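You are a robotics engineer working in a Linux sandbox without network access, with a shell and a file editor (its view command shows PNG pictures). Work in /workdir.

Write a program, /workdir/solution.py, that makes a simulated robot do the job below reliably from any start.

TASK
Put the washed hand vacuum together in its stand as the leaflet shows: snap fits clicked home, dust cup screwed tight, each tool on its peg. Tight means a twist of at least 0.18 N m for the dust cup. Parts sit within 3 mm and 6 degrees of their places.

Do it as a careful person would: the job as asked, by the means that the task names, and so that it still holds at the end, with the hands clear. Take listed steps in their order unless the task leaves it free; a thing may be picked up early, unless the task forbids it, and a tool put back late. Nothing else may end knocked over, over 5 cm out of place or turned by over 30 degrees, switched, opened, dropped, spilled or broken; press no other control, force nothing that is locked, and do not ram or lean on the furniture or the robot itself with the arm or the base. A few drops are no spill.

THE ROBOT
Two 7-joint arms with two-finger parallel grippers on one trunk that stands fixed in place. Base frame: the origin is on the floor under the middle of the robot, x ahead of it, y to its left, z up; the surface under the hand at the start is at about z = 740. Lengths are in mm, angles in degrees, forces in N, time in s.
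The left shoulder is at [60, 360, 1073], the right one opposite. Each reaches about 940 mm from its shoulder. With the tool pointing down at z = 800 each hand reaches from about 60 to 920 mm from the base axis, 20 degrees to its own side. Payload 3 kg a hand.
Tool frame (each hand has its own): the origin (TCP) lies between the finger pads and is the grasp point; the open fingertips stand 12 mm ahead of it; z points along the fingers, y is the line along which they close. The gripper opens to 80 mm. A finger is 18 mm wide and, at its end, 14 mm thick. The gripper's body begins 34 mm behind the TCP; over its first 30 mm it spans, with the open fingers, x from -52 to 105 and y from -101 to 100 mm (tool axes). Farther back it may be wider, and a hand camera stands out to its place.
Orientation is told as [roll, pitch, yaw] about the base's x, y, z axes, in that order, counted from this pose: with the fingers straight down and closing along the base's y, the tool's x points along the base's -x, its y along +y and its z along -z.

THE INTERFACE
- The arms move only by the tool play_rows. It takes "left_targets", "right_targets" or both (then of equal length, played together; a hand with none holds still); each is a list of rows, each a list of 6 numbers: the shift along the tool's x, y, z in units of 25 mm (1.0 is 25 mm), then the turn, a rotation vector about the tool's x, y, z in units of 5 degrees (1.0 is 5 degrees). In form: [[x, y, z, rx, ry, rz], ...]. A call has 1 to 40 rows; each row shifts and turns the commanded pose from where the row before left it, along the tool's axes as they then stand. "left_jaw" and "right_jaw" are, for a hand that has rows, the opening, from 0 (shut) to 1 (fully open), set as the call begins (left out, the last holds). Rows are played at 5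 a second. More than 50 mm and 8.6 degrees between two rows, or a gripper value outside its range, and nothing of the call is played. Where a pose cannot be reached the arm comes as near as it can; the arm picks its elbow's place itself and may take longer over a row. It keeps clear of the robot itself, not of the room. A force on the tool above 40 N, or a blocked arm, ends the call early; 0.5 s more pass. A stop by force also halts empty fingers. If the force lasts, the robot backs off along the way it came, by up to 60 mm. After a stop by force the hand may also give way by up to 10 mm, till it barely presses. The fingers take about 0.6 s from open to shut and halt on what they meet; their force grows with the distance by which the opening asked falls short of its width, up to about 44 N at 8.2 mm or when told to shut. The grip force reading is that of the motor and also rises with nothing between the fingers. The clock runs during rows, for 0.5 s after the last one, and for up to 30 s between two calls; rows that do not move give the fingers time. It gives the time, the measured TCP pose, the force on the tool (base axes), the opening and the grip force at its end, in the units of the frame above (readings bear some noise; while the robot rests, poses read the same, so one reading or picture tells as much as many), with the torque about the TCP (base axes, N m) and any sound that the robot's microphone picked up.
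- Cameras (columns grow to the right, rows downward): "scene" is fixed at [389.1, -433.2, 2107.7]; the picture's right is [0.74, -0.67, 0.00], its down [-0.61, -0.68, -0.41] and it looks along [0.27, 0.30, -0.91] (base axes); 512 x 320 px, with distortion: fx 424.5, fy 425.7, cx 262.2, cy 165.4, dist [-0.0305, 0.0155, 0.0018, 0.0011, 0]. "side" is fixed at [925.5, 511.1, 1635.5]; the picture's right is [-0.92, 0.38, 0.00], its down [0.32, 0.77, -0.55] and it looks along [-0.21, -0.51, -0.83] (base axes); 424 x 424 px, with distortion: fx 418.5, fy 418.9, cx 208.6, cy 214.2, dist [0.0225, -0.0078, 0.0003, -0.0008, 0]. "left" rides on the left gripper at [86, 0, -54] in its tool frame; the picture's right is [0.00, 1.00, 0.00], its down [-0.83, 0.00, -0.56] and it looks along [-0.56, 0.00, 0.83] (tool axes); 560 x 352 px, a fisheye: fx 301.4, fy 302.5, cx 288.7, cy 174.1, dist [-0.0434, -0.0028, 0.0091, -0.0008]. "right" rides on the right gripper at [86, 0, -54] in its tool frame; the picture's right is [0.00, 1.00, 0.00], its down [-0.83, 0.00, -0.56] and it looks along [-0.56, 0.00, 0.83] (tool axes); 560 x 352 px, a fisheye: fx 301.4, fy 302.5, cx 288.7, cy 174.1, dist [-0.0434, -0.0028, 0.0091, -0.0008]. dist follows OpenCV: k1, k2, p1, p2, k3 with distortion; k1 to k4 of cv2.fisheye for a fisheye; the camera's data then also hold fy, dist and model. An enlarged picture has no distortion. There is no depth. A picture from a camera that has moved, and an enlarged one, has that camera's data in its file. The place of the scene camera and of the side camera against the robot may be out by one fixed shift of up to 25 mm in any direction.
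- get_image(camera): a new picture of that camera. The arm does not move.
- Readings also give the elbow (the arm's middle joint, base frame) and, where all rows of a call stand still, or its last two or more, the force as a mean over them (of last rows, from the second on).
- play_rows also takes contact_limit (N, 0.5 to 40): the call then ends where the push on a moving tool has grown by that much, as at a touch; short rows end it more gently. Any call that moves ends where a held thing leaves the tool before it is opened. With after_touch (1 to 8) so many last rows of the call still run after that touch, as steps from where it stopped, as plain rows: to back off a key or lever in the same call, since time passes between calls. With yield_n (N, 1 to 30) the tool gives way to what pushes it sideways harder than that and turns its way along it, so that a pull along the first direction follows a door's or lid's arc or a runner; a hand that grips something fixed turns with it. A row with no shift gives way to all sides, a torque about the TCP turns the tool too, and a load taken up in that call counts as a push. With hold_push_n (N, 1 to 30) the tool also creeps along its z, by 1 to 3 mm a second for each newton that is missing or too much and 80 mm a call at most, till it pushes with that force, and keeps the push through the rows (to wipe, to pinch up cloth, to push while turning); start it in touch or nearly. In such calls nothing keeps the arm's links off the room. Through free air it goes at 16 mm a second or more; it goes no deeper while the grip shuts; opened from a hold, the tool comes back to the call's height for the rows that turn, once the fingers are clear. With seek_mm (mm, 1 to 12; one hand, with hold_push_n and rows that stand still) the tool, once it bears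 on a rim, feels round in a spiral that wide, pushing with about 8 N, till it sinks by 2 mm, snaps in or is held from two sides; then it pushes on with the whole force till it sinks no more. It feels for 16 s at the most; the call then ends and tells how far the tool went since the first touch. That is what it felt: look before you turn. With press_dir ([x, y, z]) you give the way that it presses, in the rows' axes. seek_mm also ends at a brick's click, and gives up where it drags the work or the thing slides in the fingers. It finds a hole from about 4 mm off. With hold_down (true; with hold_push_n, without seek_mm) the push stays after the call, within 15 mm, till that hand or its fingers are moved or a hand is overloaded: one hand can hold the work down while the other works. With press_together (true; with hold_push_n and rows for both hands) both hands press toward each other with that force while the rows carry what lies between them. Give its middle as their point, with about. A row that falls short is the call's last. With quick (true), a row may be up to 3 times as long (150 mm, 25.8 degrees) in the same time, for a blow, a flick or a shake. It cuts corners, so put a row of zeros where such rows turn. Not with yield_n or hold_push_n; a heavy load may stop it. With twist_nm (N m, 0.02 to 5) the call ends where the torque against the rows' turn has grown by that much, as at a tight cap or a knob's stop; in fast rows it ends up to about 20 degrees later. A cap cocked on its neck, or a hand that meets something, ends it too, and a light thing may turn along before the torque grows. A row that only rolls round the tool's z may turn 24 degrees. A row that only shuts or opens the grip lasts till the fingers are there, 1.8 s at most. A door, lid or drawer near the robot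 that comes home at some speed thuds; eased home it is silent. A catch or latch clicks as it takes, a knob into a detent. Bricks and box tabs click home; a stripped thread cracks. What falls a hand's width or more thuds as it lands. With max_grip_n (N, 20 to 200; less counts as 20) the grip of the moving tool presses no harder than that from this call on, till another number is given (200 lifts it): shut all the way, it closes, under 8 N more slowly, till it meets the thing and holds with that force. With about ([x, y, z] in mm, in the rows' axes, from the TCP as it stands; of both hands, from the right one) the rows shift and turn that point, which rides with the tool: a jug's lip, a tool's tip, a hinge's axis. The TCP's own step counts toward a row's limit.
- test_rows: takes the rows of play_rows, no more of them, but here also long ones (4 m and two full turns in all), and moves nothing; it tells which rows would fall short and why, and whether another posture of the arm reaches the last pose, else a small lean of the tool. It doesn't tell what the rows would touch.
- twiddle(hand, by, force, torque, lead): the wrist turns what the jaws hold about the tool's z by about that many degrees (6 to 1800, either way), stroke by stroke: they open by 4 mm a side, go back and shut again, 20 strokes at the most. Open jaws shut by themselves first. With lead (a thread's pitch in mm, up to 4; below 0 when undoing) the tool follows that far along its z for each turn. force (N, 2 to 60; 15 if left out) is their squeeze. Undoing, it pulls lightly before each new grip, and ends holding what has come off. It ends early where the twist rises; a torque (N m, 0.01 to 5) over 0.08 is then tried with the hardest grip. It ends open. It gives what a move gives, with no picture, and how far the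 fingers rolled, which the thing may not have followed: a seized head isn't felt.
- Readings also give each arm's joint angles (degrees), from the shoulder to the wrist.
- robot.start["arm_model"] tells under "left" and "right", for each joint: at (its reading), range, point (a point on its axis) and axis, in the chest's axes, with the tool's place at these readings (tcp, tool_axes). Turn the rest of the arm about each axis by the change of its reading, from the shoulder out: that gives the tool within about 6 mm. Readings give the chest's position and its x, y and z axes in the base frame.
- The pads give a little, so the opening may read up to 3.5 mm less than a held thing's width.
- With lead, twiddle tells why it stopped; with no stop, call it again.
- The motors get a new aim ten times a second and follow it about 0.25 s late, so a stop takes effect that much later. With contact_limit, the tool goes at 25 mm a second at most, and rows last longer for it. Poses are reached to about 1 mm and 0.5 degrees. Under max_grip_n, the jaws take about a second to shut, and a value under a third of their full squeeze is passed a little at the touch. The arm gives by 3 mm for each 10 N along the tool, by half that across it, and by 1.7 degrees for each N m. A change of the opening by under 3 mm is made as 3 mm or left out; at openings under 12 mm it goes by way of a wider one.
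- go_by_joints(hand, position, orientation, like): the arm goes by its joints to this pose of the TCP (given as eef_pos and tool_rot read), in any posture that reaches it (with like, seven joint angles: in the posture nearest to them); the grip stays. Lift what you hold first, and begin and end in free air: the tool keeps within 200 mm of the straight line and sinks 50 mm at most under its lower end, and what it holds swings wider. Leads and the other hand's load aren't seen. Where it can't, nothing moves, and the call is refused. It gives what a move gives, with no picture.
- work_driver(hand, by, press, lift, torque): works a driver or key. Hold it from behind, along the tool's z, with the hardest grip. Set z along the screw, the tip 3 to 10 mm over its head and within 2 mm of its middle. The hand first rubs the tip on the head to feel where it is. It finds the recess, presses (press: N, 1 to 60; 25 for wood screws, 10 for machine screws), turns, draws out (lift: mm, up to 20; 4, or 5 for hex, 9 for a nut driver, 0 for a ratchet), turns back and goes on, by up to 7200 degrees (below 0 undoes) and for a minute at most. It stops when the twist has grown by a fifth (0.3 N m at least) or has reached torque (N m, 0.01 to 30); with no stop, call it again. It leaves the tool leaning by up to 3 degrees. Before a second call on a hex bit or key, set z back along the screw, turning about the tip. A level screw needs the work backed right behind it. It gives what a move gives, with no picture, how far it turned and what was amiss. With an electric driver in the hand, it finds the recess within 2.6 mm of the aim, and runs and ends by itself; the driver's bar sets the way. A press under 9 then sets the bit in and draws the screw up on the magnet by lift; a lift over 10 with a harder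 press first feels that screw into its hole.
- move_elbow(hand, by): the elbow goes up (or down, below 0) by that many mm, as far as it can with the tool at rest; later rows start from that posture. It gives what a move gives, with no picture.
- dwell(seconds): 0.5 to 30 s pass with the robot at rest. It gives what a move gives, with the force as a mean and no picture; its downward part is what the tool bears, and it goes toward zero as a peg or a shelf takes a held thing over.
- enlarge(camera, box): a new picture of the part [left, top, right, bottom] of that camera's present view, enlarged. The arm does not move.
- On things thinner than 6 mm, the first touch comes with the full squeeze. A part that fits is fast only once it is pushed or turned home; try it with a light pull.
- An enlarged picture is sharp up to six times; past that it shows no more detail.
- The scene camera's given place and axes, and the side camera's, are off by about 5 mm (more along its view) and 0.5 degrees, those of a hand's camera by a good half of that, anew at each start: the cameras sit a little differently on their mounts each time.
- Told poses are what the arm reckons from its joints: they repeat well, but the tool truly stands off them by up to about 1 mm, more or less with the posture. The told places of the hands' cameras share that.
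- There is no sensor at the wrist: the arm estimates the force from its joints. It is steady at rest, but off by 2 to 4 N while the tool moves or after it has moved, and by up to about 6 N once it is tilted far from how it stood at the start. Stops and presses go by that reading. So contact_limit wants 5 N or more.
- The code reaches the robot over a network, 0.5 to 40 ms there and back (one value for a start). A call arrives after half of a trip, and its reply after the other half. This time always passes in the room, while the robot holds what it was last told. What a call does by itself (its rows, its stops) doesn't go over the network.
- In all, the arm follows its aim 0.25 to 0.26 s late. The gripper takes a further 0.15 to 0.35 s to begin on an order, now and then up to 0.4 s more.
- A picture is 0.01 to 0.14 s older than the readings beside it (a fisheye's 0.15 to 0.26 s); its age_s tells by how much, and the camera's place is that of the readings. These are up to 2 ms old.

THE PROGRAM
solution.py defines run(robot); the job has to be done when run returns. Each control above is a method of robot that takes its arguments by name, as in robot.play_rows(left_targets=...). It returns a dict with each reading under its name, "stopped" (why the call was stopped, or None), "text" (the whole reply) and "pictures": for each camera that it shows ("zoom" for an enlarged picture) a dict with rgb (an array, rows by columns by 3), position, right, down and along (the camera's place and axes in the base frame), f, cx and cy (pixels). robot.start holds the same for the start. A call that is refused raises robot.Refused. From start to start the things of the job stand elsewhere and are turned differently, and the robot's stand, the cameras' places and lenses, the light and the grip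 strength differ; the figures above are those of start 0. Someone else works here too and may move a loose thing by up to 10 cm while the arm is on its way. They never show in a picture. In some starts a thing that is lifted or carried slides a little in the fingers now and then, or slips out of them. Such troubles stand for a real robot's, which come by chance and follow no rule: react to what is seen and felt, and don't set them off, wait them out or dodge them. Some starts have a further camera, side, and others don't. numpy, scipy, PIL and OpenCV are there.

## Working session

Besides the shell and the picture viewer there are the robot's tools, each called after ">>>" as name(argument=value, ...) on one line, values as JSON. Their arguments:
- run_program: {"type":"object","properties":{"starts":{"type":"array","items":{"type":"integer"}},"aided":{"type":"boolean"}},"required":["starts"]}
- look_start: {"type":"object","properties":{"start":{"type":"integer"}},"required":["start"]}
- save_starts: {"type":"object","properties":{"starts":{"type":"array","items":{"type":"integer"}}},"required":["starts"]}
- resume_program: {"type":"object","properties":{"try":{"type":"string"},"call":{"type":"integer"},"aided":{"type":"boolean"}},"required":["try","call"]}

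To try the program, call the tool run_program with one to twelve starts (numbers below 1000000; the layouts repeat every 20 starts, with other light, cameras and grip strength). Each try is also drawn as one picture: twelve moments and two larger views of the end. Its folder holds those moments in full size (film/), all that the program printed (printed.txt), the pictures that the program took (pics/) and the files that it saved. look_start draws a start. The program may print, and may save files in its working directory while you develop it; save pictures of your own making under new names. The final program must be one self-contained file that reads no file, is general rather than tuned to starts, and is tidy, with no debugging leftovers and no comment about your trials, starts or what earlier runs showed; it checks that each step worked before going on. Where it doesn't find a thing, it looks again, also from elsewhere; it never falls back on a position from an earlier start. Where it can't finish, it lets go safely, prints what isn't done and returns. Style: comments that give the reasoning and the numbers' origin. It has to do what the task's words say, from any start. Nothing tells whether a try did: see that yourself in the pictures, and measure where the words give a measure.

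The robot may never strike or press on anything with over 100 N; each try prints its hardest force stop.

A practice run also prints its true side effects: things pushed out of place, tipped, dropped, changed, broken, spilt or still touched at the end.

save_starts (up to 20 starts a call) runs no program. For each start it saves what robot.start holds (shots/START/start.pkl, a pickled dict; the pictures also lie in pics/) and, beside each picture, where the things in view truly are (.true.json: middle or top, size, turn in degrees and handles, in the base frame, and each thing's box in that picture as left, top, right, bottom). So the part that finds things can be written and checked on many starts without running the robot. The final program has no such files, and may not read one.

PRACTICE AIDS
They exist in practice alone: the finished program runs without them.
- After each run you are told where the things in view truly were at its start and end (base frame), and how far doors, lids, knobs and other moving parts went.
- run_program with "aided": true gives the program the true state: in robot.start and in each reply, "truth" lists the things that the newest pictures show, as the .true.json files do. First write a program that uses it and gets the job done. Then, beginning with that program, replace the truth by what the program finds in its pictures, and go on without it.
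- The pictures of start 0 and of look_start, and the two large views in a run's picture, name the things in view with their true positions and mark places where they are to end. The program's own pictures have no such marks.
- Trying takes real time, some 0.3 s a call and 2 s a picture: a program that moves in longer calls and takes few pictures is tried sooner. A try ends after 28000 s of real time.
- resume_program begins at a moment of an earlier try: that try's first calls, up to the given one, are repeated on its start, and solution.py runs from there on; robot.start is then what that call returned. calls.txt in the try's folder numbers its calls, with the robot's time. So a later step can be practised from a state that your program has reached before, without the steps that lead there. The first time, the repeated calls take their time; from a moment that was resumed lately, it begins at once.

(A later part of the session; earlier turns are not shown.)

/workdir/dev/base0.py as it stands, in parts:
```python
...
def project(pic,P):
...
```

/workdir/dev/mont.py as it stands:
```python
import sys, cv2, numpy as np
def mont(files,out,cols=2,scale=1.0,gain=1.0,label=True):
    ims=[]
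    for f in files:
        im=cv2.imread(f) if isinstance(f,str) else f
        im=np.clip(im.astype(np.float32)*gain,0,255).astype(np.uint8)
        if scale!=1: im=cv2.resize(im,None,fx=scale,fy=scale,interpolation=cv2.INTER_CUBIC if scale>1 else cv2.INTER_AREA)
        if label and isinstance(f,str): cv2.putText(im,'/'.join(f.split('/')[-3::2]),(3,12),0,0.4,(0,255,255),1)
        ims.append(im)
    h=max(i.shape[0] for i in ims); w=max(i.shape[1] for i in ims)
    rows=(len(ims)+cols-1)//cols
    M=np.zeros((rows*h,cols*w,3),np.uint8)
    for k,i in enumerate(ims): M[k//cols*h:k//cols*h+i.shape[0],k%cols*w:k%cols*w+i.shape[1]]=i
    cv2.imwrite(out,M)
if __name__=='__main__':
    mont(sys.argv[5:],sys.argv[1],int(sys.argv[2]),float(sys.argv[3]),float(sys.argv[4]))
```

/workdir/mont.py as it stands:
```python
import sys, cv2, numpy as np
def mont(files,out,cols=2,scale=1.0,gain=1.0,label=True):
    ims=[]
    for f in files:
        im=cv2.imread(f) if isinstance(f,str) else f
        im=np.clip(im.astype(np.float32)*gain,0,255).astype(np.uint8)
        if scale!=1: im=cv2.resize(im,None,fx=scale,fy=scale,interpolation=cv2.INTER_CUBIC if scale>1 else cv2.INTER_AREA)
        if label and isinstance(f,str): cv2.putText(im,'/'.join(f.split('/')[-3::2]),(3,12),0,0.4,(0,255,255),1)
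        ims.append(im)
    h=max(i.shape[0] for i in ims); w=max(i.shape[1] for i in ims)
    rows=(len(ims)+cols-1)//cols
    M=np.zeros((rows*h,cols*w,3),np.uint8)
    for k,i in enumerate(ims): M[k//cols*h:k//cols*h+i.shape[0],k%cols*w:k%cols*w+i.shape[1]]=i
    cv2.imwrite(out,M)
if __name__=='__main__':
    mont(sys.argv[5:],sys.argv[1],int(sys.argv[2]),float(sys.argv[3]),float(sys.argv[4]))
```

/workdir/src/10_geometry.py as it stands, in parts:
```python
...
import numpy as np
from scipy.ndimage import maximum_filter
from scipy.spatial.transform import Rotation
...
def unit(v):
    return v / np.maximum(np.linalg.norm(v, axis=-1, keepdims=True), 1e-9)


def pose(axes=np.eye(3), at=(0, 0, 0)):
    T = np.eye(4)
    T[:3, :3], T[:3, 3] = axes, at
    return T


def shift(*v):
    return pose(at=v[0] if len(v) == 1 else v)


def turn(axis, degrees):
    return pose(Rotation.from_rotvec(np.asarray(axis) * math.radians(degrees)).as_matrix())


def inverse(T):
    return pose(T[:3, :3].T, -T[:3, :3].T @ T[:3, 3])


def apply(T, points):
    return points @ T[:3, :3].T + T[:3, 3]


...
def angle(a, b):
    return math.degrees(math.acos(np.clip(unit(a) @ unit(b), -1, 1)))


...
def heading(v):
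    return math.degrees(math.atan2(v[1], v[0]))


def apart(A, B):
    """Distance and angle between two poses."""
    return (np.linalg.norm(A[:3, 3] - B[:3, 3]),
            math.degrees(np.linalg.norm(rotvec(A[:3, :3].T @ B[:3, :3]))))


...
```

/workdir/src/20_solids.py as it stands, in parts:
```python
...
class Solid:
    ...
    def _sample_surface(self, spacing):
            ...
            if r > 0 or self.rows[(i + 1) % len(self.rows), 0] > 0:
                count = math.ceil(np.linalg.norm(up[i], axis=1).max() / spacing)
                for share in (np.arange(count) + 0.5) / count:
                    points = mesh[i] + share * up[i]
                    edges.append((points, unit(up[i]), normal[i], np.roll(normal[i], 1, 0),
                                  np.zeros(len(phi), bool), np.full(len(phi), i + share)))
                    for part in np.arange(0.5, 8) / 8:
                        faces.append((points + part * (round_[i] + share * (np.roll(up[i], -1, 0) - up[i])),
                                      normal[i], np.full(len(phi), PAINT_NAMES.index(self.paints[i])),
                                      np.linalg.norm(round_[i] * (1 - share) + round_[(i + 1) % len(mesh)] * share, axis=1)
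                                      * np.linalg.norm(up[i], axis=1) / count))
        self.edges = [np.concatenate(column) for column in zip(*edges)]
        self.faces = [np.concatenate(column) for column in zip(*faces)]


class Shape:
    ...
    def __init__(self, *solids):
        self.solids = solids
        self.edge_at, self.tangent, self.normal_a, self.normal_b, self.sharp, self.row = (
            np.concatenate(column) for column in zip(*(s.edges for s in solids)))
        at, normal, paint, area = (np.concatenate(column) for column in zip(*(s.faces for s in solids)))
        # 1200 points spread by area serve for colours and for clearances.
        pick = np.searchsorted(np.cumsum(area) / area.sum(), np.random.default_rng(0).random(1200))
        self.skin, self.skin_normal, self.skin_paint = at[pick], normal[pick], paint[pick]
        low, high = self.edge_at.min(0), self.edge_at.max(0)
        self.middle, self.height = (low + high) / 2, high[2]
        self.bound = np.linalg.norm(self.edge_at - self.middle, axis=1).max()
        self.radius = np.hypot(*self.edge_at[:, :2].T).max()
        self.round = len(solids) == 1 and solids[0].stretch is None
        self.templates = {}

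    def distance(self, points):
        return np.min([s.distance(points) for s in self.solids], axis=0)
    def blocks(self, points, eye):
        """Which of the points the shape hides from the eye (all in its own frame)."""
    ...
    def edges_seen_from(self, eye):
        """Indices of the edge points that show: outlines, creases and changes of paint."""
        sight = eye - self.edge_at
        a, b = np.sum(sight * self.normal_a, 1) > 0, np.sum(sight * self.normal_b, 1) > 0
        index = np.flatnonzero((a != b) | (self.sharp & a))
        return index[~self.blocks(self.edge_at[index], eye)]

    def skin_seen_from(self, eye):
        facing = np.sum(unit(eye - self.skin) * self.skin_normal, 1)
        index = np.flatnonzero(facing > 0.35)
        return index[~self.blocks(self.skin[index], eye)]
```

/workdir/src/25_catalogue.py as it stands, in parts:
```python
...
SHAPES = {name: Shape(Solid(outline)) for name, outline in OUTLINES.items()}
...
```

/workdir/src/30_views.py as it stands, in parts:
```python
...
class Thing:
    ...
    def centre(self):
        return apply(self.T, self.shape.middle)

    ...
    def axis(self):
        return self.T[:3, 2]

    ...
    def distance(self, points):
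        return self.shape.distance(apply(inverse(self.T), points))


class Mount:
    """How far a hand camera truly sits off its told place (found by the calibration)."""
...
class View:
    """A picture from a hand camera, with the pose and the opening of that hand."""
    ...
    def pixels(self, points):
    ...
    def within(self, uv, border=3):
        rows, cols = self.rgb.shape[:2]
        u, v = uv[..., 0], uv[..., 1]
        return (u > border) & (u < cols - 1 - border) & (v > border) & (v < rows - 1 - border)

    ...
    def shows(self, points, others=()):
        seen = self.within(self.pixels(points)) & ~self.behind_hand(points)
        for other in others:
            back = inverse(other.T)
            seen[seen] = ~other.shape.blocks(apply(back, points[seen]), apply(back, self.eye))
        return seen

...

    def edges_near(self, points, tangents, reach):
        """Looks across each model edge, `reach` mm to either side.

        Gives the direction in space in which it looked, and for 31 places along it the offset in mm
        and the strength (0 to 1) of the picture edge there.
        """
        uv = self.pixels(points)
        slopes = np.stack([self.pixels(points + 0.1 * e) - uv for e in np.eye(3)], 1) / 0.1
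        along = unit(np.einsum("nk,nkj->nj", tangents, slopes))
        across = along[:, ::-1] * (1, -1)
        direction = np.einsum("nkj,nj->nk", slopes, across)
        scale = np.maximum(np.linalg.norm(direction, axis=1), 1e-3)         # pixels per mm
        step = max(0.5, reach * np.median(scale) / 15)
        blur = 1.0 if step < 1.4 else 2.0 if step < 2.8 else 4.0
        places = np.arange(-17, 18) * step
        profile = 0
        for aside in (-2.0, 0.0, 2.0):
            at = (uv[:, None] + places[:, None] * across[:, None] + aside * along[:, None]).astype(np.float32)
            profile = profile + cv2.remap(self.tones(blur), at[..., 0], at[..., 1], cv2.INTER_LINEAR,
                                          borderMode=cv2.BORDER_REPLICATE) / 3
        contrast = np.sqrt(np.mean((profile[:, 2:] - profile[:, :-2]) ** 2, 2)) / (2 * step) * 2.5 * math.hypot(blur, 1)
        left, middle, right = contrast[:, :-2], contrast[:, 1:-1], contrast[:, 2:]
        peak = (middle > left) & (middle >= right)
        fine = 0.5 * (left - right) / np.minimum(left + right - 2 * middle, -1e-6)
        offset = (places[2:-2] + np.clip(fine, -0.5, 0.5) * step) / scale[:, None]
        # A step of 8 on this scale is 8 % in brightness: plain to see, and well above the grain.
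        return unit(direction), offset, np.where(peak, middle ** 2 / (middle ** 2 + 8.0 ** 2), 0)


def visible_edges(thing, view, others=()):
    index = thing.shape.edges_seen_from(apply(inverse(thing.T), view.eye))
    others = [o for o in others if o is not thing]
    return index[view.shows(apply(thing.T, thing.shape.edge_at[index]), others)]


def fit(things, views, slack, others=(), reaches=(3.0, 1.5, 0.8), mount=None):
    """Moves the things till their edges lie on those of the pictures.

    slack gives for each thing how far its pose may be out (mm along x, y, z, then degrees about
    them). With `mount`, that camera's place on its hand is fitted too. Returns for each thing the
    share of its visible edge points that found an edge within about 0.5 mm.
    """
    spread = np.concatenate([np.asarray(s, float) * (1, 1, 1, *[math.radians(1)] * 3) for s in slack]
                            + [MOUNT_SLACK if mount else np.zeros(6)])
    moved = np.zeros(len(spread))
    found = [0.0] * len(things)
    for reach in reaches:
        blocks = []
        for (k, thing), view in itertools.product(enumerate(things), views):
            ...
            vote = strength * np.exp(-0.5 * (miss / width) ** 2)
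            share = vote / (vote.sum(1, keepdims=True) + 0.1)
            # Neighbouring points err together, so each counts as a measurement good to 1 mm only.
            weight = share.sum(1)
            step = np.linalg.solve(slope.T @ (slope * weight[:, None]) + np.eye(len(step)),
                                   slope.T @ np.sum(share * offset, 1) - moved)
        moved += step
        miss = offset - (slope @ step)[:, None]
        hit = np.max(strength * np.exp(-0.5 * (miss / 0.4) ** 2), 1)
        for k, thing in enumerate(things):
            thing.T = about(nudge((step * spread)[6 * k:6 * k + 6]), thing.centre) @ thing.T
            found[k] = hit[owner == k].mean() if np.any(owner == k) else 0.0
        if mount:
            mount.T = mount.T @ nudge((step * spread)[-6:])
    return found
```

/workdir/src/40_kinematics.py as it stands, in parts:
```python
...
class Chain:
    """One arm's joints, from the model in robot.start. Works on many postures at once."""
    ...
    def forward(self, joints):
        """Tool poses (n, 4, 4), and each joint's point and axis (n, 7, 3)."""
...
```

```bash
cd /workdir; sed -i 's/"paper"/"white"/g; s/"glass"/"grey"/g; s/"slate"/"dark"/g; s/"hole"/"dark"/g' src/25_catalogue.py
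python - <<'E'
import re
p='/workdir/src/25_catalogue.py'; s=open(p).read()
s='''# How each paint looks against the table top, which is the white card for every picture. The numbers
# are logarithms: brightness, red over green, blue over green, then the spread of brightness and of hue.
PAINTS = dict(
    black=(-1.3, 0.0, 0.02, 0.27, 0.08), dark=(-1.0, 0.0, 0.0, 0.45, 0.07), grey=(-0.52, -0.01, 0.03, 0.22, 0.06),
    steel=(-0.45, 0.03, -0.01, 0.4, 0.07), striped=(-0.5, 0.03, -0.02, 0.35, 0.07), white=(-0.2, 0.02, -0.01, 0.28, 0.06),
    gold=(-0.75, 0.15, -0.4, 0.3, 0.13), orange=(-0.8, 0.55, -0.52, 0.3, 0.13), wood=(-0.5, 0.2, -0.31, 0.3, 0.08),
    blue=(-1.0, -0.4, 0.45, 0.55, 0.18), teal=(-1.1, -0.5, 0.0, 0.3, 0.2))

'''+s
open(p,'w').write(s)
p='/workdir/src/20_solids.py'; s=open(p).read()
s=s.replace('PAINT_NAMES.index(self.paints[i])','list(PAINTS).index(self.paints[i])')
s=s.replace('''        self.templates = {}

''','''        self.sketches = {}

''')
s+='''    def sketch(self, direction):
        """A few edge points and skin points that show from about this direction, for the coarse search."""
        key = tuple(np.round(4 * unit(direction)))
        if key not in self.sketches:
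            eye = self.middle + 400 * unit(np.array(key))
            edges = np.random.default_rng(0).permutation(self.edges_seen_from(eye))
            self.sketches[key] = edges[:60], self.skin_seen_from(eye)[:30]
        return self.sketches[key]

    def rests(self):
        """The ways the shape can rest on a flat top, standing first: poses with its middle over the origin."""
        rests, weight = [], self.skin.mean(0)
        for roll in (0,) if self.round else (0, 90):
            turns = [turn(Y, tilt) @ turn(Z, roll) for tilt in range(0, 181, 2)]
            height = np.array([((weight - self.edge_at) @ T[2, :3]).max() for T in turns])
            for k in np.flatnonzero(height <= minimum_filter(height, 9, mode="mirror")):
                if roll == 0 or 0 < k < len(turns) - 1:
                    middle = apply(turns[k], self.middle)
                    rests.append(shift(-middle[0], -middle[1], -(self.edge_at @ turns[k][2, :3]).min()) @ turns[k])
        return rests


'''
s=s.replace('''        return index[~self.blocks(self.skin[index], eye)]


    def sketch''','''        return index[~self.blocks(self.skin[index], eye)]

    def sketch''')
open(p,'w').write(s)
p='/workdir/src/10_geometry.py'; s=open(p).read()
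s=s.replace('import maximum_filter','import maximum_filter, minimum_filter')
open(p,'w').write(s)
p='/workdir/src/30_views.py'; s=open(p).read()
s=s.replace('''    def edges_near(self''','''    def paints(self):
        """For each pixel, how well (0 to 1) it matches each paint."""
        if "paints" not in self.kept:
            red, green, blue = np.moveaxis(np.log(cv2.GaussianBlur(self.rgb.astype(np.float32), (0, 0), 1) + 10), 2, 0)
            cues = np.dstack([(red + green + blue) / 3, red - green, blue - green])
            spots = np.dstack(np.meshgrid(*(np.arange(*span, 15.0) for span in WORK_AREA), TABLE_Z)).reshape(-1, 3)
            u, v = self.pixels(spots[self.shows(spots)]).astype(int).T
            # The table is what isn't wood-coloured, and of that the brighter part.
            table = cues[v, u][cues[v, u, 1] - cues[v, u, 2] < 0.35]
            cues -= np.median(table[table[:, 0] >= np.percentile(table[:, 0], 40)], 0)
            self.kept["paints"] = np.dstack([
                np.exp(-0.5 * np.sum(((cues - np.float32(look)) / np.float32([light, hue, hue])) ** 2, 2))
                for *look, light, hue in PAINTS.values()])
        return self.kept["paints"]

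    def edges_near(self''')
s=s.replace("np.exp(-0.5 * (miss / 0.4) ** 2), 1)","np.exp(-0.5 * (2 * miss / reach) ** 2), 1)")
s=s.replace("found an edge within about 0.5 mm.","found an edge within half of the last reach.")
open(p,'w').write(s)
E
cat > src/35_finder.py <<'E'
# ======================================================================================
# Finding things anywhere on the table
# ======================================================================================

class Plan:
    """A view redrawn as if its camera looked straight down.

    In such a picture, moving a thing over the table shifts each of its points in proportion, so a
    whole grid of places can be tried at once. Its layers hold the evidence (below zero: against) for
    edges in 8 directions and for each paint; where the view shows nothing they are zero.
    """
    HALF = 420      # mm round the spot under the camera; farther out the view is too slanted

    def __init__(self, view, step):
        self.view, self.eye, self.cell = view, view.eye, step / 3
        marks = np.arange(-self.HALF, self.HALF, self.cell)
        self.size = len(marks)
        spots = np.stack(np.broadcast_arrays(self.eye[0] + marks[:, None], self.eye[1] + marks, TABLE_Z), -1)
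        uv = view.pixels(spots).astype(np.float32)
        shown = view.shows(spots[::3, ::3].reshape(-1, 3)).reshape(spots[::3, ::3].shape[:2])
        shown = cv2.erode(cv2.resize(shown.astype(np.uint8), uv.shape[:2]), np.ones((5, 5)), borderValue=0)
        tones = cv2.remap(view.tones(1.0 if self.cell < 2 else 2.0), uv, None, cv2.INTER_LINEAR)
        dx, dy = np.gradient(tones, axis=(0, 1))
        xx, xy, yy = ((a * b).mean(2) for a, b in ((dx, dx), (dx, dy), (dy, dy)))
        # Strong edges saturate, and a step counts for less where there are steps all round it.
        level = xx + yy + cv2.GaussianBlur(xx + yy, (0, 0), 3) / 2 + 1.5 ** 2
        layers = []
        for direction in np.arange(8) * np.pi / 8:      # of the edge; the step runs across it
            across = (yy - xx) * math.cos(2 * direction) - 2 * xy * math.sin(2 * direction)
            match = np.maximum(across, 0) ** 3 / (xx + yy + 1e-3) ** 2 / level
            layers.append(1.5 * cv2.GaussianBlur(cv2.dilate(match, np.ones((3, 3))), (0, 0), 0.8) - 0.45)
        paints = cv2.remap(view.paints(), uv, None, cv2.INTER_NEAREST)
        layers += list(np.moveaxis(np.sqrt(paints), 2, 0) - 0.55)
        self.layers = (np.array(layers) * (100 * shown)).astype(np.int8).ravel()

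    def evidence(self, shape, T, offsets):
        """How well the shape fits at T, moved by each of the offsets in x (rows) and in y (columns)."""
        edges, skin = shape.sketch(apply(inverse(T), self.eye) - shape.middle)
        sight = apply(T, np.concatenate([shape.edge_at[edges], shape.skin[skin]])) - self.eye
        tangent = shape.tangent[edges] @ T[:3, :3].T
        along = tangent[:, :2] - sight[:len(edges), :2] * (tangent[:, 2] / sight[:len(edges), 2])[:, None]
        layer = np.concatenate([np.round(np.arctan2(along[:, 1], along[:, 0]) * 8 / np.pi).astype(int) % 8,
                                8 + shape.skin_paint[skin]])
        zoom = ((TABLE_Z - self.eye[2]) / self.cell / sight[:, 2])[:, None, None]
        index = np.clip((sight[:, :2, None] + offsets) * zoom + self.HALF / self.cell + 0.5, 0, self.size - 1).astype(np.int32)
        rows = (layer[:, None].astype(np.int32) * self.size + index[:, 0]) * self.size
        return self.layers.take(rows[:, :, None] + index[:, 1, None, :]).sum(0, dtype=np.int32) / (100 * len(layer))


def surface_under(spots, supports):
    """Height of the table, of a tray's floor or of the stand's plate under these spots."""
    height = np.full(spots.shape[:-1], TABLE_Z, float)
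    for support in supports:
        inside = support.distance(np.concatenate([spots[..., :2], np.full((*height.shape, 1), TABLE_Z + 3)], -1)) < 0
        height[inside] = TABLE_Z + FLOORS[support.name]
    return height


def candidates(name, rests, plans, area, supports, count):
    """The likeliest poses of a thing within the area, from a grid of places, rests and headings."""
    shape, step = SHAPES[name], 3 * plans[0].cell
    poses = []
    for rest in rests:
        upright = abs(rest[2, 2]) > 0.999
        # Headings lie so close that the thing's ends are never out by much more than the grid's step.
        reach = shape.radius if upright else shape.bound
        headings = 1 if upright and shape.round else 2 * math.ceil(math.pi * reach / (2.6 * step))
        poses += [turn(Z, 360 * k / headings) @ rest for k in range(headings)]
    offsets = step * (np.arange(18) - 8.5)
    found = []
    for x, y in itertools.product(*(np.arange(low + 9 * step, high + 9 * step, 18 * step) for low, high in area)):
        middle = np.array([x, y, TABLE_Z + 30.0])
        near = [p for p in plans if np.hypot(*(middle - p.eye)[:2]) < Plan.HALF - 80
                and p.view.within(p.view.pixels(middle), -30)]
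        spots = np.dstack(np.broadcast_arrays(x + offsets[:, None], y + offsets))
        floor = surface_under(spots, supports)
        levels = [(z, floor == z) for z in np.unique(floor)]
        if name == "ring":
            levels += [(z + BOSS_SEAT, there) for z, there in levels]
        for (z, there), T in itertools.product(levels if near else (), poses):
            score = sum(p.evidence(shape, shift(x, y, z) @ T, offsets) for p in near) / math.sqrt(len(near)) - 9 * ~there
            best = np.unravel_index(np.argmax(score), score.shape)
            found.append((score[best], Thing(name, shift(*spots[best], z) @ T)))
    kept = []
    for _, thing in sorted(found, key=lambda item: -item[0]):
        if all(np.linalg.norm(thing.centre - k.centre) > 4 * step or apart(thing.T, k.T)[1] > 50 for k in kept):
            kept.append(thing)
        if len(kept) == count:
            break
    return kept


def best_views(thing, views, count=4):
    """The nearest views that show the thing."""
    showing = [v for v in views if v.shows(thing.skin[:40]).mean() > (0.6 if thing.name not in FLOORS else 0.3)]
    return sorted(showing, key=lambda v: np.linalg.norm(v.eye - thing.centre))[:count]


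def colour_match(thing, views, others):
    matches = [np.zeros(1)]
    for view in views:
        index = thing.shape.skin_seen_from(apply(inverse(thing.T), view.eye))[:80]
        index = index[view.shows(apply(thing.T, thing.shape.skin[index]), [o for o in others if o is not thing])]
        u, v = np.round(view.pixels(apply(thing.T, thing.shape.skin[index]))).astype(int).T
        matches.append(np.sqrt(view.paints()[v, u, thing.shape.skin_paint[index]]))
    return np.concatenate(matches).mean()


def resting_slack(thing, mm):
    """What may be unknown about a thing that rests on something: mostly its place and its heading."""
    if abs(thing.axis[2]) < 0.99:
        return mm, mm, 1.5, 2, 2, 3 * mm       # it may lie across a rim
    return mm, mm, 0.7, 0.1, 0.1, 0.01 if thing.shape.round else 120 * mm / max(thing.shape.radius, 20)
E
cat > dev/defs.py <<'E'
import sys,pickle,time,glob; sys.path.insert(0,'dev')
from mont import mont
TABLE_Z=740.; WORK_AREA=((450,960),(-620,620)); FLOORS=dict(tray=6,stand=20); BOSS_SEAT=12
for f in ['10_geometry','20_solids','25_catalogue','30_views','35_finder']: exec(compile(open('src/%s.py'%f).read(),f,'exec'))
MOUNT_SLACK=np.array([3,3,5,.006,.006,.006])
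BODY_BOXES=np.array([[[-22,-101,-108],[22,101,-34]]],float)
def finger_boxes(w):
    one=np.array([[[-9,0,-6.5],[9,14,12]],[[-10.5,6,-22],[10.5,22,-6]],[[-11.5,9,-34],[11.5,26,-22]]],float)+[0,w/2,0]
    o=one*[1,-1,1]; return np.concatenate([one,np.stack([o.min(1),o.max(1)],1)])
NAMES={'battery pack':'battery','motor unit':'motor','sealing ring':'ring','pleated filter':'filter','foam sleeve':'foam','mesh strainer':'strainer','dust cup':'cup','nose cone':'cone','extension tube':'tube','crevice nozzle':'crevice','dusting brush':'brush','mattress nozzle':'mattress','vacuum stand':'stand','vacuum parts tray':'tray','nozzle tray':'tray'}
def draw(view,things,others=(),gain=1.0,col=(0,255,0),im=None,r=7):
    if im is None: im=(255*(view.rgb[...,::-1]/255.)**.8).astype(np.uint8).copy()
    for t in things:
        i=visible_edges(t,view,[*things,*others])
        for u,v in view.pixels(apply(t.T,t.shape.edge_at[i])): cv2.circle(im,(int(round(u*16)),int(round(v*16))),r,col,-1,cv2.LINE_AA,4)
    return im
def load(s):
    T,out,st=pickle.load(open(glob.glob('runs/02[34]_start%d/views.pkl'%s)[0],'rb')); M={'left':Mount(),'right':Mount()}
    return T,[View(p,M[h],pose(pr[1],pr[0]),w) for n,h,p,pr,w in out],M,st
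E
cat > dev/s5.py <<'E'
exec(open('dev/defs.py').read())
for k,S in SHAPES.items(): print(k,[round(angle(T[:3,2],Z)) for T in S.rests()],end='; ')
for s in map(int,sys.argv[1:]):
    T,V,M,st=load(s); t0=time.time()
    plans=[Plan(v,12) for v in V]; print('\nplans',round(time.time()-t0,1))
    for name,n in(('stand',3),('tray',5)):
        for c in candidates(name,[np.eye(4)],plans,WORK_AREA,[],n):
            vs=best_views(c,V,6); c0=c.centre[:2].round()
            h=fit([c],vs,[resting_slack(c,8)],reaches=(12,7,4))[0]
            print(s,name,c0,c.centre.round(),round(heading(c.T[:3,0])),len(vs),round(h,2),round(colour_match(c,vs,[]),2),round(time.time()-t0,1))
    print([(n,t['centre'],t['yaw']) for n,t in T.items() if NAMES.get(n) in('tray','stand')])
E
python dev/s5.py 100 113
```

```text
battery [0, 90, 180]; motor [0, 90, 180]; ring [0, 90, 180]; filter [0, 90, 180]; foam [0, 90, 180]; strainer [0, 90, 180]; cup [0, 90, 180]; cone [0, 120, 180]; tube [0, 90, 180]; crevice [0, 92, 180, 98]; brush [0, 86, 180]; mattress [0, 98, 180, 74]; boss [0, 90, 180]; tray [0, 180]; stand [0, 178, 90]; 
plans 1.1
100 stand [768. -26.] [777. -29. 761.] -90 6 0.63 0.81 2.9
100 stand [768. -26.] [774. -26. 762.] 94 6 0.34 0.8 3.3
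100 stand [768.  34.] [770.  31. 765.] 95 6 0.28 0.74 3.8
100 tray [ 744. -326.] [ 752. -329.  743.] 90 6 0.62 0.66 4.4
100 tray [ 744. -326.] [ 752. -329.  744.] -90 6 0.65 0.7 4.6
100 tray [756. 274.] [755. 271. 740.] -84 6 0.62 0.54 4.7
100 tray [756. 274.] [756. 271. 740.] 96 6 0.63 0.62 4.9
100 tray [732. 250.] [736. 244. 743.] -174 6 0.4 0.54 5.0
[('vacuum parts tray', [756.0, 271.0, 751.0], -84.0), ('nozzle tray', [753.0, -330.0, 745.0], -90.0), ('vacuum stand', [778.0, -30.0, 763.0], -90.0)]

plans 1.1
113 stand [720. -26.] [727. -30. 762.] -91 6 0.53 0.78 1.8
113 stand [720. -26.] [723. -28. 764.] 95 6 0.31 0.76 2.2
113 stand [768. -14.] [771. -16. 758.] -63 6 0.29 0.64 2.7
113 tray [ 732. -314.] [ 728. -312.  742.] -90 6 0.62 0.67 3.1
113 tray [ 732. -314.] [ 728. -312.  743.] 90 6 0.61 0.61 3.3
113 tray [696. 298.] [697. 296. 745.] 74 6 0.7 0.59 3.4
113 tray [696. 298.] [697. 296. 745.] -106 6 0.69 0.57 3.6
113 tray [ 696. -290.] [ 702. -287.  740.] -180 6 0.36 0.52 3.7
[('vacuum parts tray', [697.0, 295.0, 751.0], -106.0), ('nozzle tray', [730.0, -310.0, 745.0], -90.0), ('vacuum stand', [728.0, -30.0, 763.0], -90.0)]
```

```bash
cd /workdir; cat > dev/s6.py <<'E'
exec(open('dev/defs.py').read())
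R=[]
for s in map(int,sys.argv[2:]):
    T,V,M,st=load(s); t0=time.time()
    plans=[Plan(v,12) for v in V]; sup=[]
    for name,n in(('stand',1),('tray',2)):
        cs=[]
        for c in candidates(name,[np.eye(4)],plans,WORK_AREA,[],3*n):
            vs=best_views(c,V,6)
            cs.append((fit([c],vs,[(8,8,.01,.01,.01,4)],reaches=(12,7,4))[0]*colour_match(c,vs,[]),c))
        got=[]
        for r,c in sorted(cs,key=lambda x:-x[0]):
            if len(got)<n and all(np.linalg.norm(c.centre-g.centre)>150 for g in got): got.append(c)
        sup+=got
    for h in M: fit(sup,[v for v in V if v.mount is M[h]],[(3,3,.01,.01,.01,1)]*3,reaches=(6,4,2.5,1.5),mount=M[h])
    t1=time.time()
    plans=[Plan(v,4) for v in V]
    for n,t in T.items():
        k=NAMES.get(n)
        if k in(None,'stand','tray'): continue
        rests=SHAPES[k].rests()
        for ly in ((0,1) if k in('motor','filter','cup') else (0,)):
            for i,c in enumerate(candidates(k,rests[1:2] if ly else rests[:1],plans,WORK_AREA,sup,4)):
                vs=best_views(c,V,4)
                h=fit([c],vs,[resting_slack(c,3)],reaches=(4,2.5,1.5))[0]
                R.append((s,k,ly,t['tilt']>45,i,np.linalg.norm(c.centre-t['centre']),h,colour_match(c,vs,[]),c.T,len(vs)))
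    print(s,round(t1-t0),round(time.time()-t1),end='; ',flush=True)
pickle.dump(R,open('dev/R%s.pkl'%sys.argv[1],'wb'))
E
export OMP_NUM_THREADS=1 OPENBLAS_NUM_THREADS=1; python dev/s6.py a $(seq 100 109) & python dev/s6.py b $(seq 110 119); wait
cat > dev/s7.py <<'E'
import pickle,numpy as np
R=pickle.load(open('dev/Ra.pkl','rb'))+pickle.load(open('dev/Rb.pkl','rb'))
for k in dict.fromkeys(r[1] for r in R):
    tr=[];fa=[];rk=[];er=[]
    for s in range(100,120):
        rs=[r for r in R if r[0]==s and r[1]==k]
        if not rs: continue
        g=[r for r in rs if r[5]<5 and r[2]==r[3]]; b=[r for r in rs if not(r[5]<5 and r[2]==r[3]) and (r[5]>15 or r[2]!=r[3])]
        if not g: print('MISS',s,k,[(r[2],round(r[5]),round(r[6]*r[7],2)) for r in rs]); continue
        x=max(g,key=lambda r:r[6]*r[7]); tr.append(x[6]*x[7]); rk.append(x[4]); er.append(x[5]); fa.append(max([r[6]*r[7] for r in b]+[0]))
    print(k,'true',np.percentile(tr,[0,10,50,100]).round(2),'false',np.percentile(fa,[50,90,100]).round(2),'beaten',sum(np.array(fa)>tr),'rank',np.bincount(rk),'err',np.percentile(er,[50,100]).round(1))
E
python dev/s7.py
```

```text
110 7 26; 100 8 27; 111 6 20; 101 6 24; 112 8 27; 102 7 32; 113 10 18; 103 8 20; 114 9 21; 104 10 29; 115 6 20; 105 8 29; 116 6 28; 106 9 39; 117 11 32; 107 9 20; 118 7 22; 108 6 20; 119 8 19; 109 7 17; battery true [0.17 0.21 0.25 0.32] false [0.01 0.03 0.06] beaten 0 rank [20] err [1.3 2.9]
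ring true [0.3  0.33 0.38 0.54] false [0. 0. 0.] beaten 0 rank [20] err [1.3 4.1]
foam true [0.3  0.33 0.39 0.49] false [0.   0.   0.01] beaten 0 rank [20] err [1.5 2.9]
strainer true [0.3  0.31 0.36 0.44] false [0.2  0.22 0.25] beaten 0 rank [20] err [1.4 4.6]
tube true [0.32 0.38 0.43 0.56] false [0.19 0.21 0.23] beaten 0 rank [20] err [1.2 2.2]
crevice true [0.31 0.38 0.48 0.57] false [0.   0.07 0.11] beaten 0 rank [11  9] err [1.5 2.6]
brush true [0.37 0.42 0.5  0.59] false [0.1  0.14 0.15] beaten 0 rank [20] err [1.3 2.4]
mattress true [0.39 0.4  0.47 0.54] false [0.14 0.18 0.21] beaten 0 rank [12  7  0  1] err [1.3 2.7]
motor true [0.25 0.29 0.33 0.42] false [0.15 0.19 0.24] beaten 0 rank [20] err [1.5 3.3]
filter true [0.25 0.28 0.32 0.43] false [0.21 0.23 0.24] beaten 0 rank [10 10] err [1.5 2.3]
cup true [0.24 0.26 0.3  0.38] false [0.16 0.2  0.23] beaten 0 rank [19  1] err [1.5 1.9]
cone true [0.3  0.31 0.38 0.49] false [0.17 0.18 0.18] beaten 0 rank [20] err [0.8 2. ]
```

```bash
cd /workdir; cat runs/0*/printed.txt | grep -o "\['[^]]*\]$\|\[\"[^]]*\]$" | sed 's/[-0-9.]\+/N/g' | sort | uniq -c | sort -rn | head -20 | cut -c1-260; for r in 013 014 015; do echo == $r; head -30 runs/${r}_start9/printed.txt | cut -c1-200; done
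```

```text
     10 ['stopped in row N (left hand): the held thing left the tool; the commanded pose is now the measured one']
      5 ['stops so far: N, the hardest at N N']
      5 ['heard: snap']
      2 ['heard: pop']
      2 ["stopped in row N (left hand): the force on the tool changed by as much as was asked; the commanded pose now lies on the row's line, as far along as the tool got"]
      1 ['stops so far: N, the hardest at N N', "stopped in row N (left hand): the force on the tool changed by as much as was asked; the commanded pose now lies on the row's line, as far along as the tool got"]
      1 ['fingers rolled: N', 'strokes: N']
      1 ['Refused', 'start']
== 013
   truth sealing ring [660.0, 132.0, 760.0] -95.0 0 [758.0, 763.0]
yaw 0
   47.5 48.6 3.6 [-1.0, -0.3, 1.5] None
   45 48.2 14.5 [-1.1, -0.2, 1.4] None
   truth sealing ring [660.0, 131.0, 760.0] -95.0 0 [758.0, 763.0]
yaw 10
   47.5 47.3 0.6 [-1.6, -1.0, 1.2] None
   45 47.1 9.2 [-1.5, -0.9, 1.2] None
   truth sealing ring [659.0, 132.0, 760.0] -95.0 0 [758.0, 763.0]
yaw 20
   47.5 48.6 4.7 [-1.4, -0.6, 0.4] None
   45 48.2 14.7 [-1.5, -0.7, 0.4] None
   truth sealing ring [659.0, 132.0, 760.0] -95.0 0 [758.0, 763.0]
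yaw -10
   47.5 48.6 4.3 [0.2, -0.1, 0.7] None
   45 48.2 14.4 [0.2, 0.0, 0.6] None
   truth sealing ring [659.0, 132.0, 760.0] -95.0 0 [758.0, 763.0]
yaw -20
   47.5 47.3 0.4 [0.5, 0.3, 0.3] None
   45 47.1 8.4 [0.5, 0.3, 0.4] None
   truth sealing ring [660.0, 132.0, 760.0] -95.0 0 [758.0, 763.0]
yaw -30
   47.5 48.6 4.2 [0.4, -1.3, 0.6] None
   45 48.0 15.0 [0.3, -1.4, 0.6] None
   truth sealing ring [659.0, 131.0, 761.0] -95.0 7 [754.0, 767.0]
yaw -45
   47.5 47.0 28.0 [0.7, -0.1, 0.3] stopped in row 4 (left hand): the held thing left the tool; the commanded pose is now the measured one
   45 47.5 11.8 [1.3, 0.2, 0.3] None
   truth sealing ring [659.0, 132.0, 761.0] -94.0 12 [751.0, 770.0]
   48 48.5 2.6 [-0.8, 0.2, 1.2] None
== 014
   truth sealing ring [660.0, 132.0, 760.0] -95.0 0 [758.0, 763.0]
sp 50 less 0.6 tilt0 0 W 48.9 | shut 48.1 28.2 | stops 0 w 47.9 0.1 pad z 50.5 [663.0, 132.0, 759.0] 26 -93.0
sp 50 less 0.6 tilt0 25 W 47.9 | shut 48.0 0.7 | stops 0 w 46.9 0.1 pad z 51.7 [659.0, 129.0, 759.0] 26 -80.0
sp 50 less 2.0 tilt0 24 W 48.3 | shut 47.7 5.2 | stops 1 w 46.0 0.0 pad z 49.5 [657.0, 128.0, 760.0] 14 -73.0
sp 50 less 2.0 tilt0 13 W 47.9 | shut 47.7 8.4 | stops 1 w 44.8 0.0 pad z 51.1 [656.0, 125.0, 759.0] 26 -81.0
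sp 50 less 4.0 tilt0 26 W 48.4 | shut 47.9 11.6 | stops 0 w 47.9 12.4 pad z 0.6 [657.0, 123.0, 809.0] 30 -83.0
sp 50 less 4.0 tilt0 28 W 48.2 | shut 47.9 11.9 | stops 0 w 47.7 12.1 pad z -0.4 [652.0, 129.0, 809.0] 27 -77.0
sp 15 less 0.6 tilt0 28 W 48.7 | shut 48.8 1.6 | stops 0 w 49.3 2.8 pad z 5.4 [650.0, 132.0, 784.0] 17 -78.0
sp 15 less 0.6 tilt0 14 W 48.5 | shut 48.6 1.1 | stops 0 w 48.2 0.0 pad z 30.0 [648.0, 139.0, 759.0] 25 -77.0
sp 15 less 2.0 tilt0 25 W 47.8 | shut 47.6 6.0 | stops 0 w 47.9 6.4 pad z 0.4 [645.0, 140.0, 789.0] 29 -83.0
sp 15 less 2.0 tilt0 27 W 47.7 | shut 47.4 6.0 | stops 0 w 48.1 7.7 pad z 1.7 [643.0, 135.0, 787.0] 24 -86.0
sp 15 less 4.0 tilt0 27 W 48.3 | shut 47.9 12.2 | stops 0 w 47.9 12.6 pad z 0.0 [641.0, 133.0, 789.0] 28 -89.0
sp 15 less 4.0 tilt0 28 W 48.1 | shut 47.6 9.3 | stops 0 w 47.9 9.6 pad z 1.4 [638.0, 128.0, 788.0] 26 -89.0
sp 1 less 0.6 tilt0 26 W 48.8 | shut 49.0 1.9 | stops 0 w 49.4 3.0 pad z 4.1 [633.0, 123.0, 771.0] 21 -91.0
sp 1 less 0.6 tilt0 25 W 48.9 | shut 48.6 0.6 | stops 0 w 48.4 0.1 pad z 16.6 [630.0, 120.0, 759.0] 26 -94.0
sp 1 less 2.0 tilt0 26 W 48.9 | shut 48.7 6.2 | stops 0 w 49.3 7.6 pad z 2.8 [630.0, 121.0, 772.0] 20 -96.0
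sp 1 less 2.0 tilt0 25 W 48.1 | shut 47.9 6.7 | stops 0 w 48.1 6.9 pad z 2.5 [625.0, 117.0, 773.0] 17 -98.0
sp 1 less 4.0 tilt0 17 W 48.8 | shut 48.1 17.5 | stops 3 w 43.7 0.0 pad z 16.0 [620.0, 114.0, 760.0] 0 -100.0
sp 1 less 4.0 tilt0 0 W 47.3 | shut 47.0 17.5 | stops 2 w 42.5 0.0 pad z 16.1 [620.0, 114.0, 760.0] 0 -100.0
== 015
   truth sealing ring [660.0, 132.0, 760.0] -95.0 0 [758.0, 763.0]
45 89.4 [660.1, 132.2, 760.9] [0.2, -0.4, 9.9] F [0.2, -0.1, 2.5] T [0.0, 0.04, 0.02] w 47.1 9.5 []
48 93.0 [660.1, 132.2, 760.9] [0.2, -0.4, 9.9] F [0.2, 0.1, 2.3] T [-0.01, 0.04, 0.02] w 48.1 0.0 []
47.6 96.1 [660.1, 132.2, 760.9] [0.2, -0.4, 9.9] F [0.1, -0.1, 2.4] T [0.0, 0.03, 0.02] w 47.3 0.7 []
2 97.2 [660.1, 132.0, 762.8] [0.2, -0.4, 9.9] F [0.4, 0.1, 2.7] T [-0.06, 0.11, 0.01] w 47.3 1.2 []
   truth sealing ring [660.0, 132.0, 762.0] -95.0 0 [760.0, 765.0]
4 98.4 [660.2, 132.1, 764.8] [0.2, -0.4, 9.9] F [-0.1, 0.2, 2.6] T [-0.04, 0.01, -0.07] w 47.3 0.8 []
   truth sealing ring [660.0, 132.0, 764.0] -95.0 0 [762.0, 767.0]
6 99.5 [660.2, 131.9, 766.7] [0.2, -0.4, 9.9] F [0.4, 0.2, 2.5] T [0.01, 0.05, -0.09] w 47.3 1.3 []
   truth sealing ring [660.0, 132.0, 766.0] -95.0 0 [764.0, 769.0]
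20 101.9 [660.3, 131.6, 781.0] [0.2, -0.4, 9.9] F [0.7, 0.6, 2.4] T [-0.02, 0.01, 0.13] w 47.3 0.0 []
   truth sealing ring [660.0, 131.0, 781.0] -95.0 0 [778.0, 783.0]
44 103.7 [660.3, 131.6, 781.0] [0.2, -0.4, 9.9] F [0.8, 0.7, 2.4] T [-0.03, 0.01, 0.13] w 42.7 0.9 []
   truth sealing ring [660.0, 131.0, 769.0] -95.0 0 [766.0, 772.0]
41 105.1 [660.3, 131.6, 781.0] [0.2, -0.4, 9.9] F [0.8, 0.7, 2.6] T [-0.03, 0.02, 0.13] w 42.4 0.1 []
   truth sealing ring [660.0, 132.0, 760.0] -95.0 0 [758.0, 763.0]
38 106.9 [660.3, 131.6, 781.0] [0.2, -0.4, 9.9] F [0.7, 0.8, 2.6] T [-0.04, 0.0, 0.13] w 38.3 0.0 []
   truth sealing ring [660.0, 132.0, 760.0] -95.0 0 [758.0, 763.0]
34 108.8 [660.3, 131.6, 781.0] [0.2, -0.4, 9.9] F [0.9, 0.6, 2.5] T [-0.01, 0.02, 0.13] w 34.3 0.2 []
   truth sealing ring [660.0, 132.0, 760.0] -95.0 0 [758.0, 763.0]
30 110.4 [660.3, 131.6, 781.0] [0.2, -0.4, 9.9] F [0.8, 0.7, 2.6] T [-0.04, 0.02, 0.12] w 30.2 0.0 []
   truth sealing ring [660.0, 132.0, 760.0] -95.0 0 [758.0, 763.0]
```

```bash
cd /workdir; cat > dev/s8.py <<'E'
exec(open('dev/defs.py').read()); exec(open('src/40_kinematics.py').read())
import base0
ims=[]
for s,cam in((0,'scene'),(0,'side'),(3,'scene'),(5,'scene')):
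    st=pickle.load(open('shots/%d/start.pkl'%s,'rb'))
    if cam not in st['pictures']: continue
    pic=st['pictures'][cam]; im=cv2.resize(np.asarray(pic['rgb'])[...,::-1],None,fx=1.5,fy=1.5)
    for h in('left','right'):
        C=Chain(st['arm_model'][h],pose(np.transpose(st['chest axes']),st['chest position']))
        T,P,A=C.forward(np.array([st[h+'_joint angles']])); T,P,A=T[0],P[0],A[0]
        if s==0 and cam=='scene': print(h,st[h+'_joint angles'],'\n',apply(inverse(T),P).round(),'\n',(A@T[:3,:3]).round(2))
        for p,r,col in[(P[5],60,(0,255,0)),(P[5]+80*A[5],52,(0,0,255)),(P[6],52,(255,0,0)),(P[3],65,(0,255,255)),(P[5]-260*A[4],60,(255,255,0))]:
            uv=base0.project(pic,p)*1.5; d=(p-pic['position'])@pic['along']
            cv2.circle(im,tuple(int(x) for x in uv),int(1.5*r*pic['f']/d),col,1)
    ims.append(im[:480])
mont(ims,'v/a.png',2,1,1.2)
E
python dev/s8.py
```

```text
left [6.4, -0.3, 2.1, 127.5, 0.0, 52.8, 8.5] 
 [[ 519.   78.  -57.]
 [ 519.   78.  -57.]
 [ 520.   78. -373.]
 [ 439.   66. -373.]
 [  87.   13. -207.]
 [  87.   13. -207.]
 [   0.    0. -100.]] 
 [[ 0.   -0.    1.  ]
 [-0.11  0.99  0.  ]
 [-0.01 -0.    1.  ]
 [-0.15  0.99 -0.  ]
 [ 0.79  0.12 -0.6 ]
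 [-0.15  0.99 -0.  ]
 [ 0.   -0.   -1.  ]]
right [9.4, 8.8, 4.5, 119.5, -0.8, 51.7, 14.3] 
 [[ 554. -136.  -81.]
 [ 554. -136.  -81.]
 [ 506. -127. -393.]
 [ 427. -108. -380.]
 [  85.  -22. -207.]
 [  85.  -22. -207.]
 [   0.   -0. -100.]] 
 [[-0.    0.   -1.  ]
 [ 0.16  0.99  0.  ]
 [-0.15  0.03 -0.99]
 [ 0.24  0.97 -0.01]
 [-0.76  0.19  0.62]
 [ 0.25  0.97 -0.  ]
 [-0.    0.    1.  ]]
```

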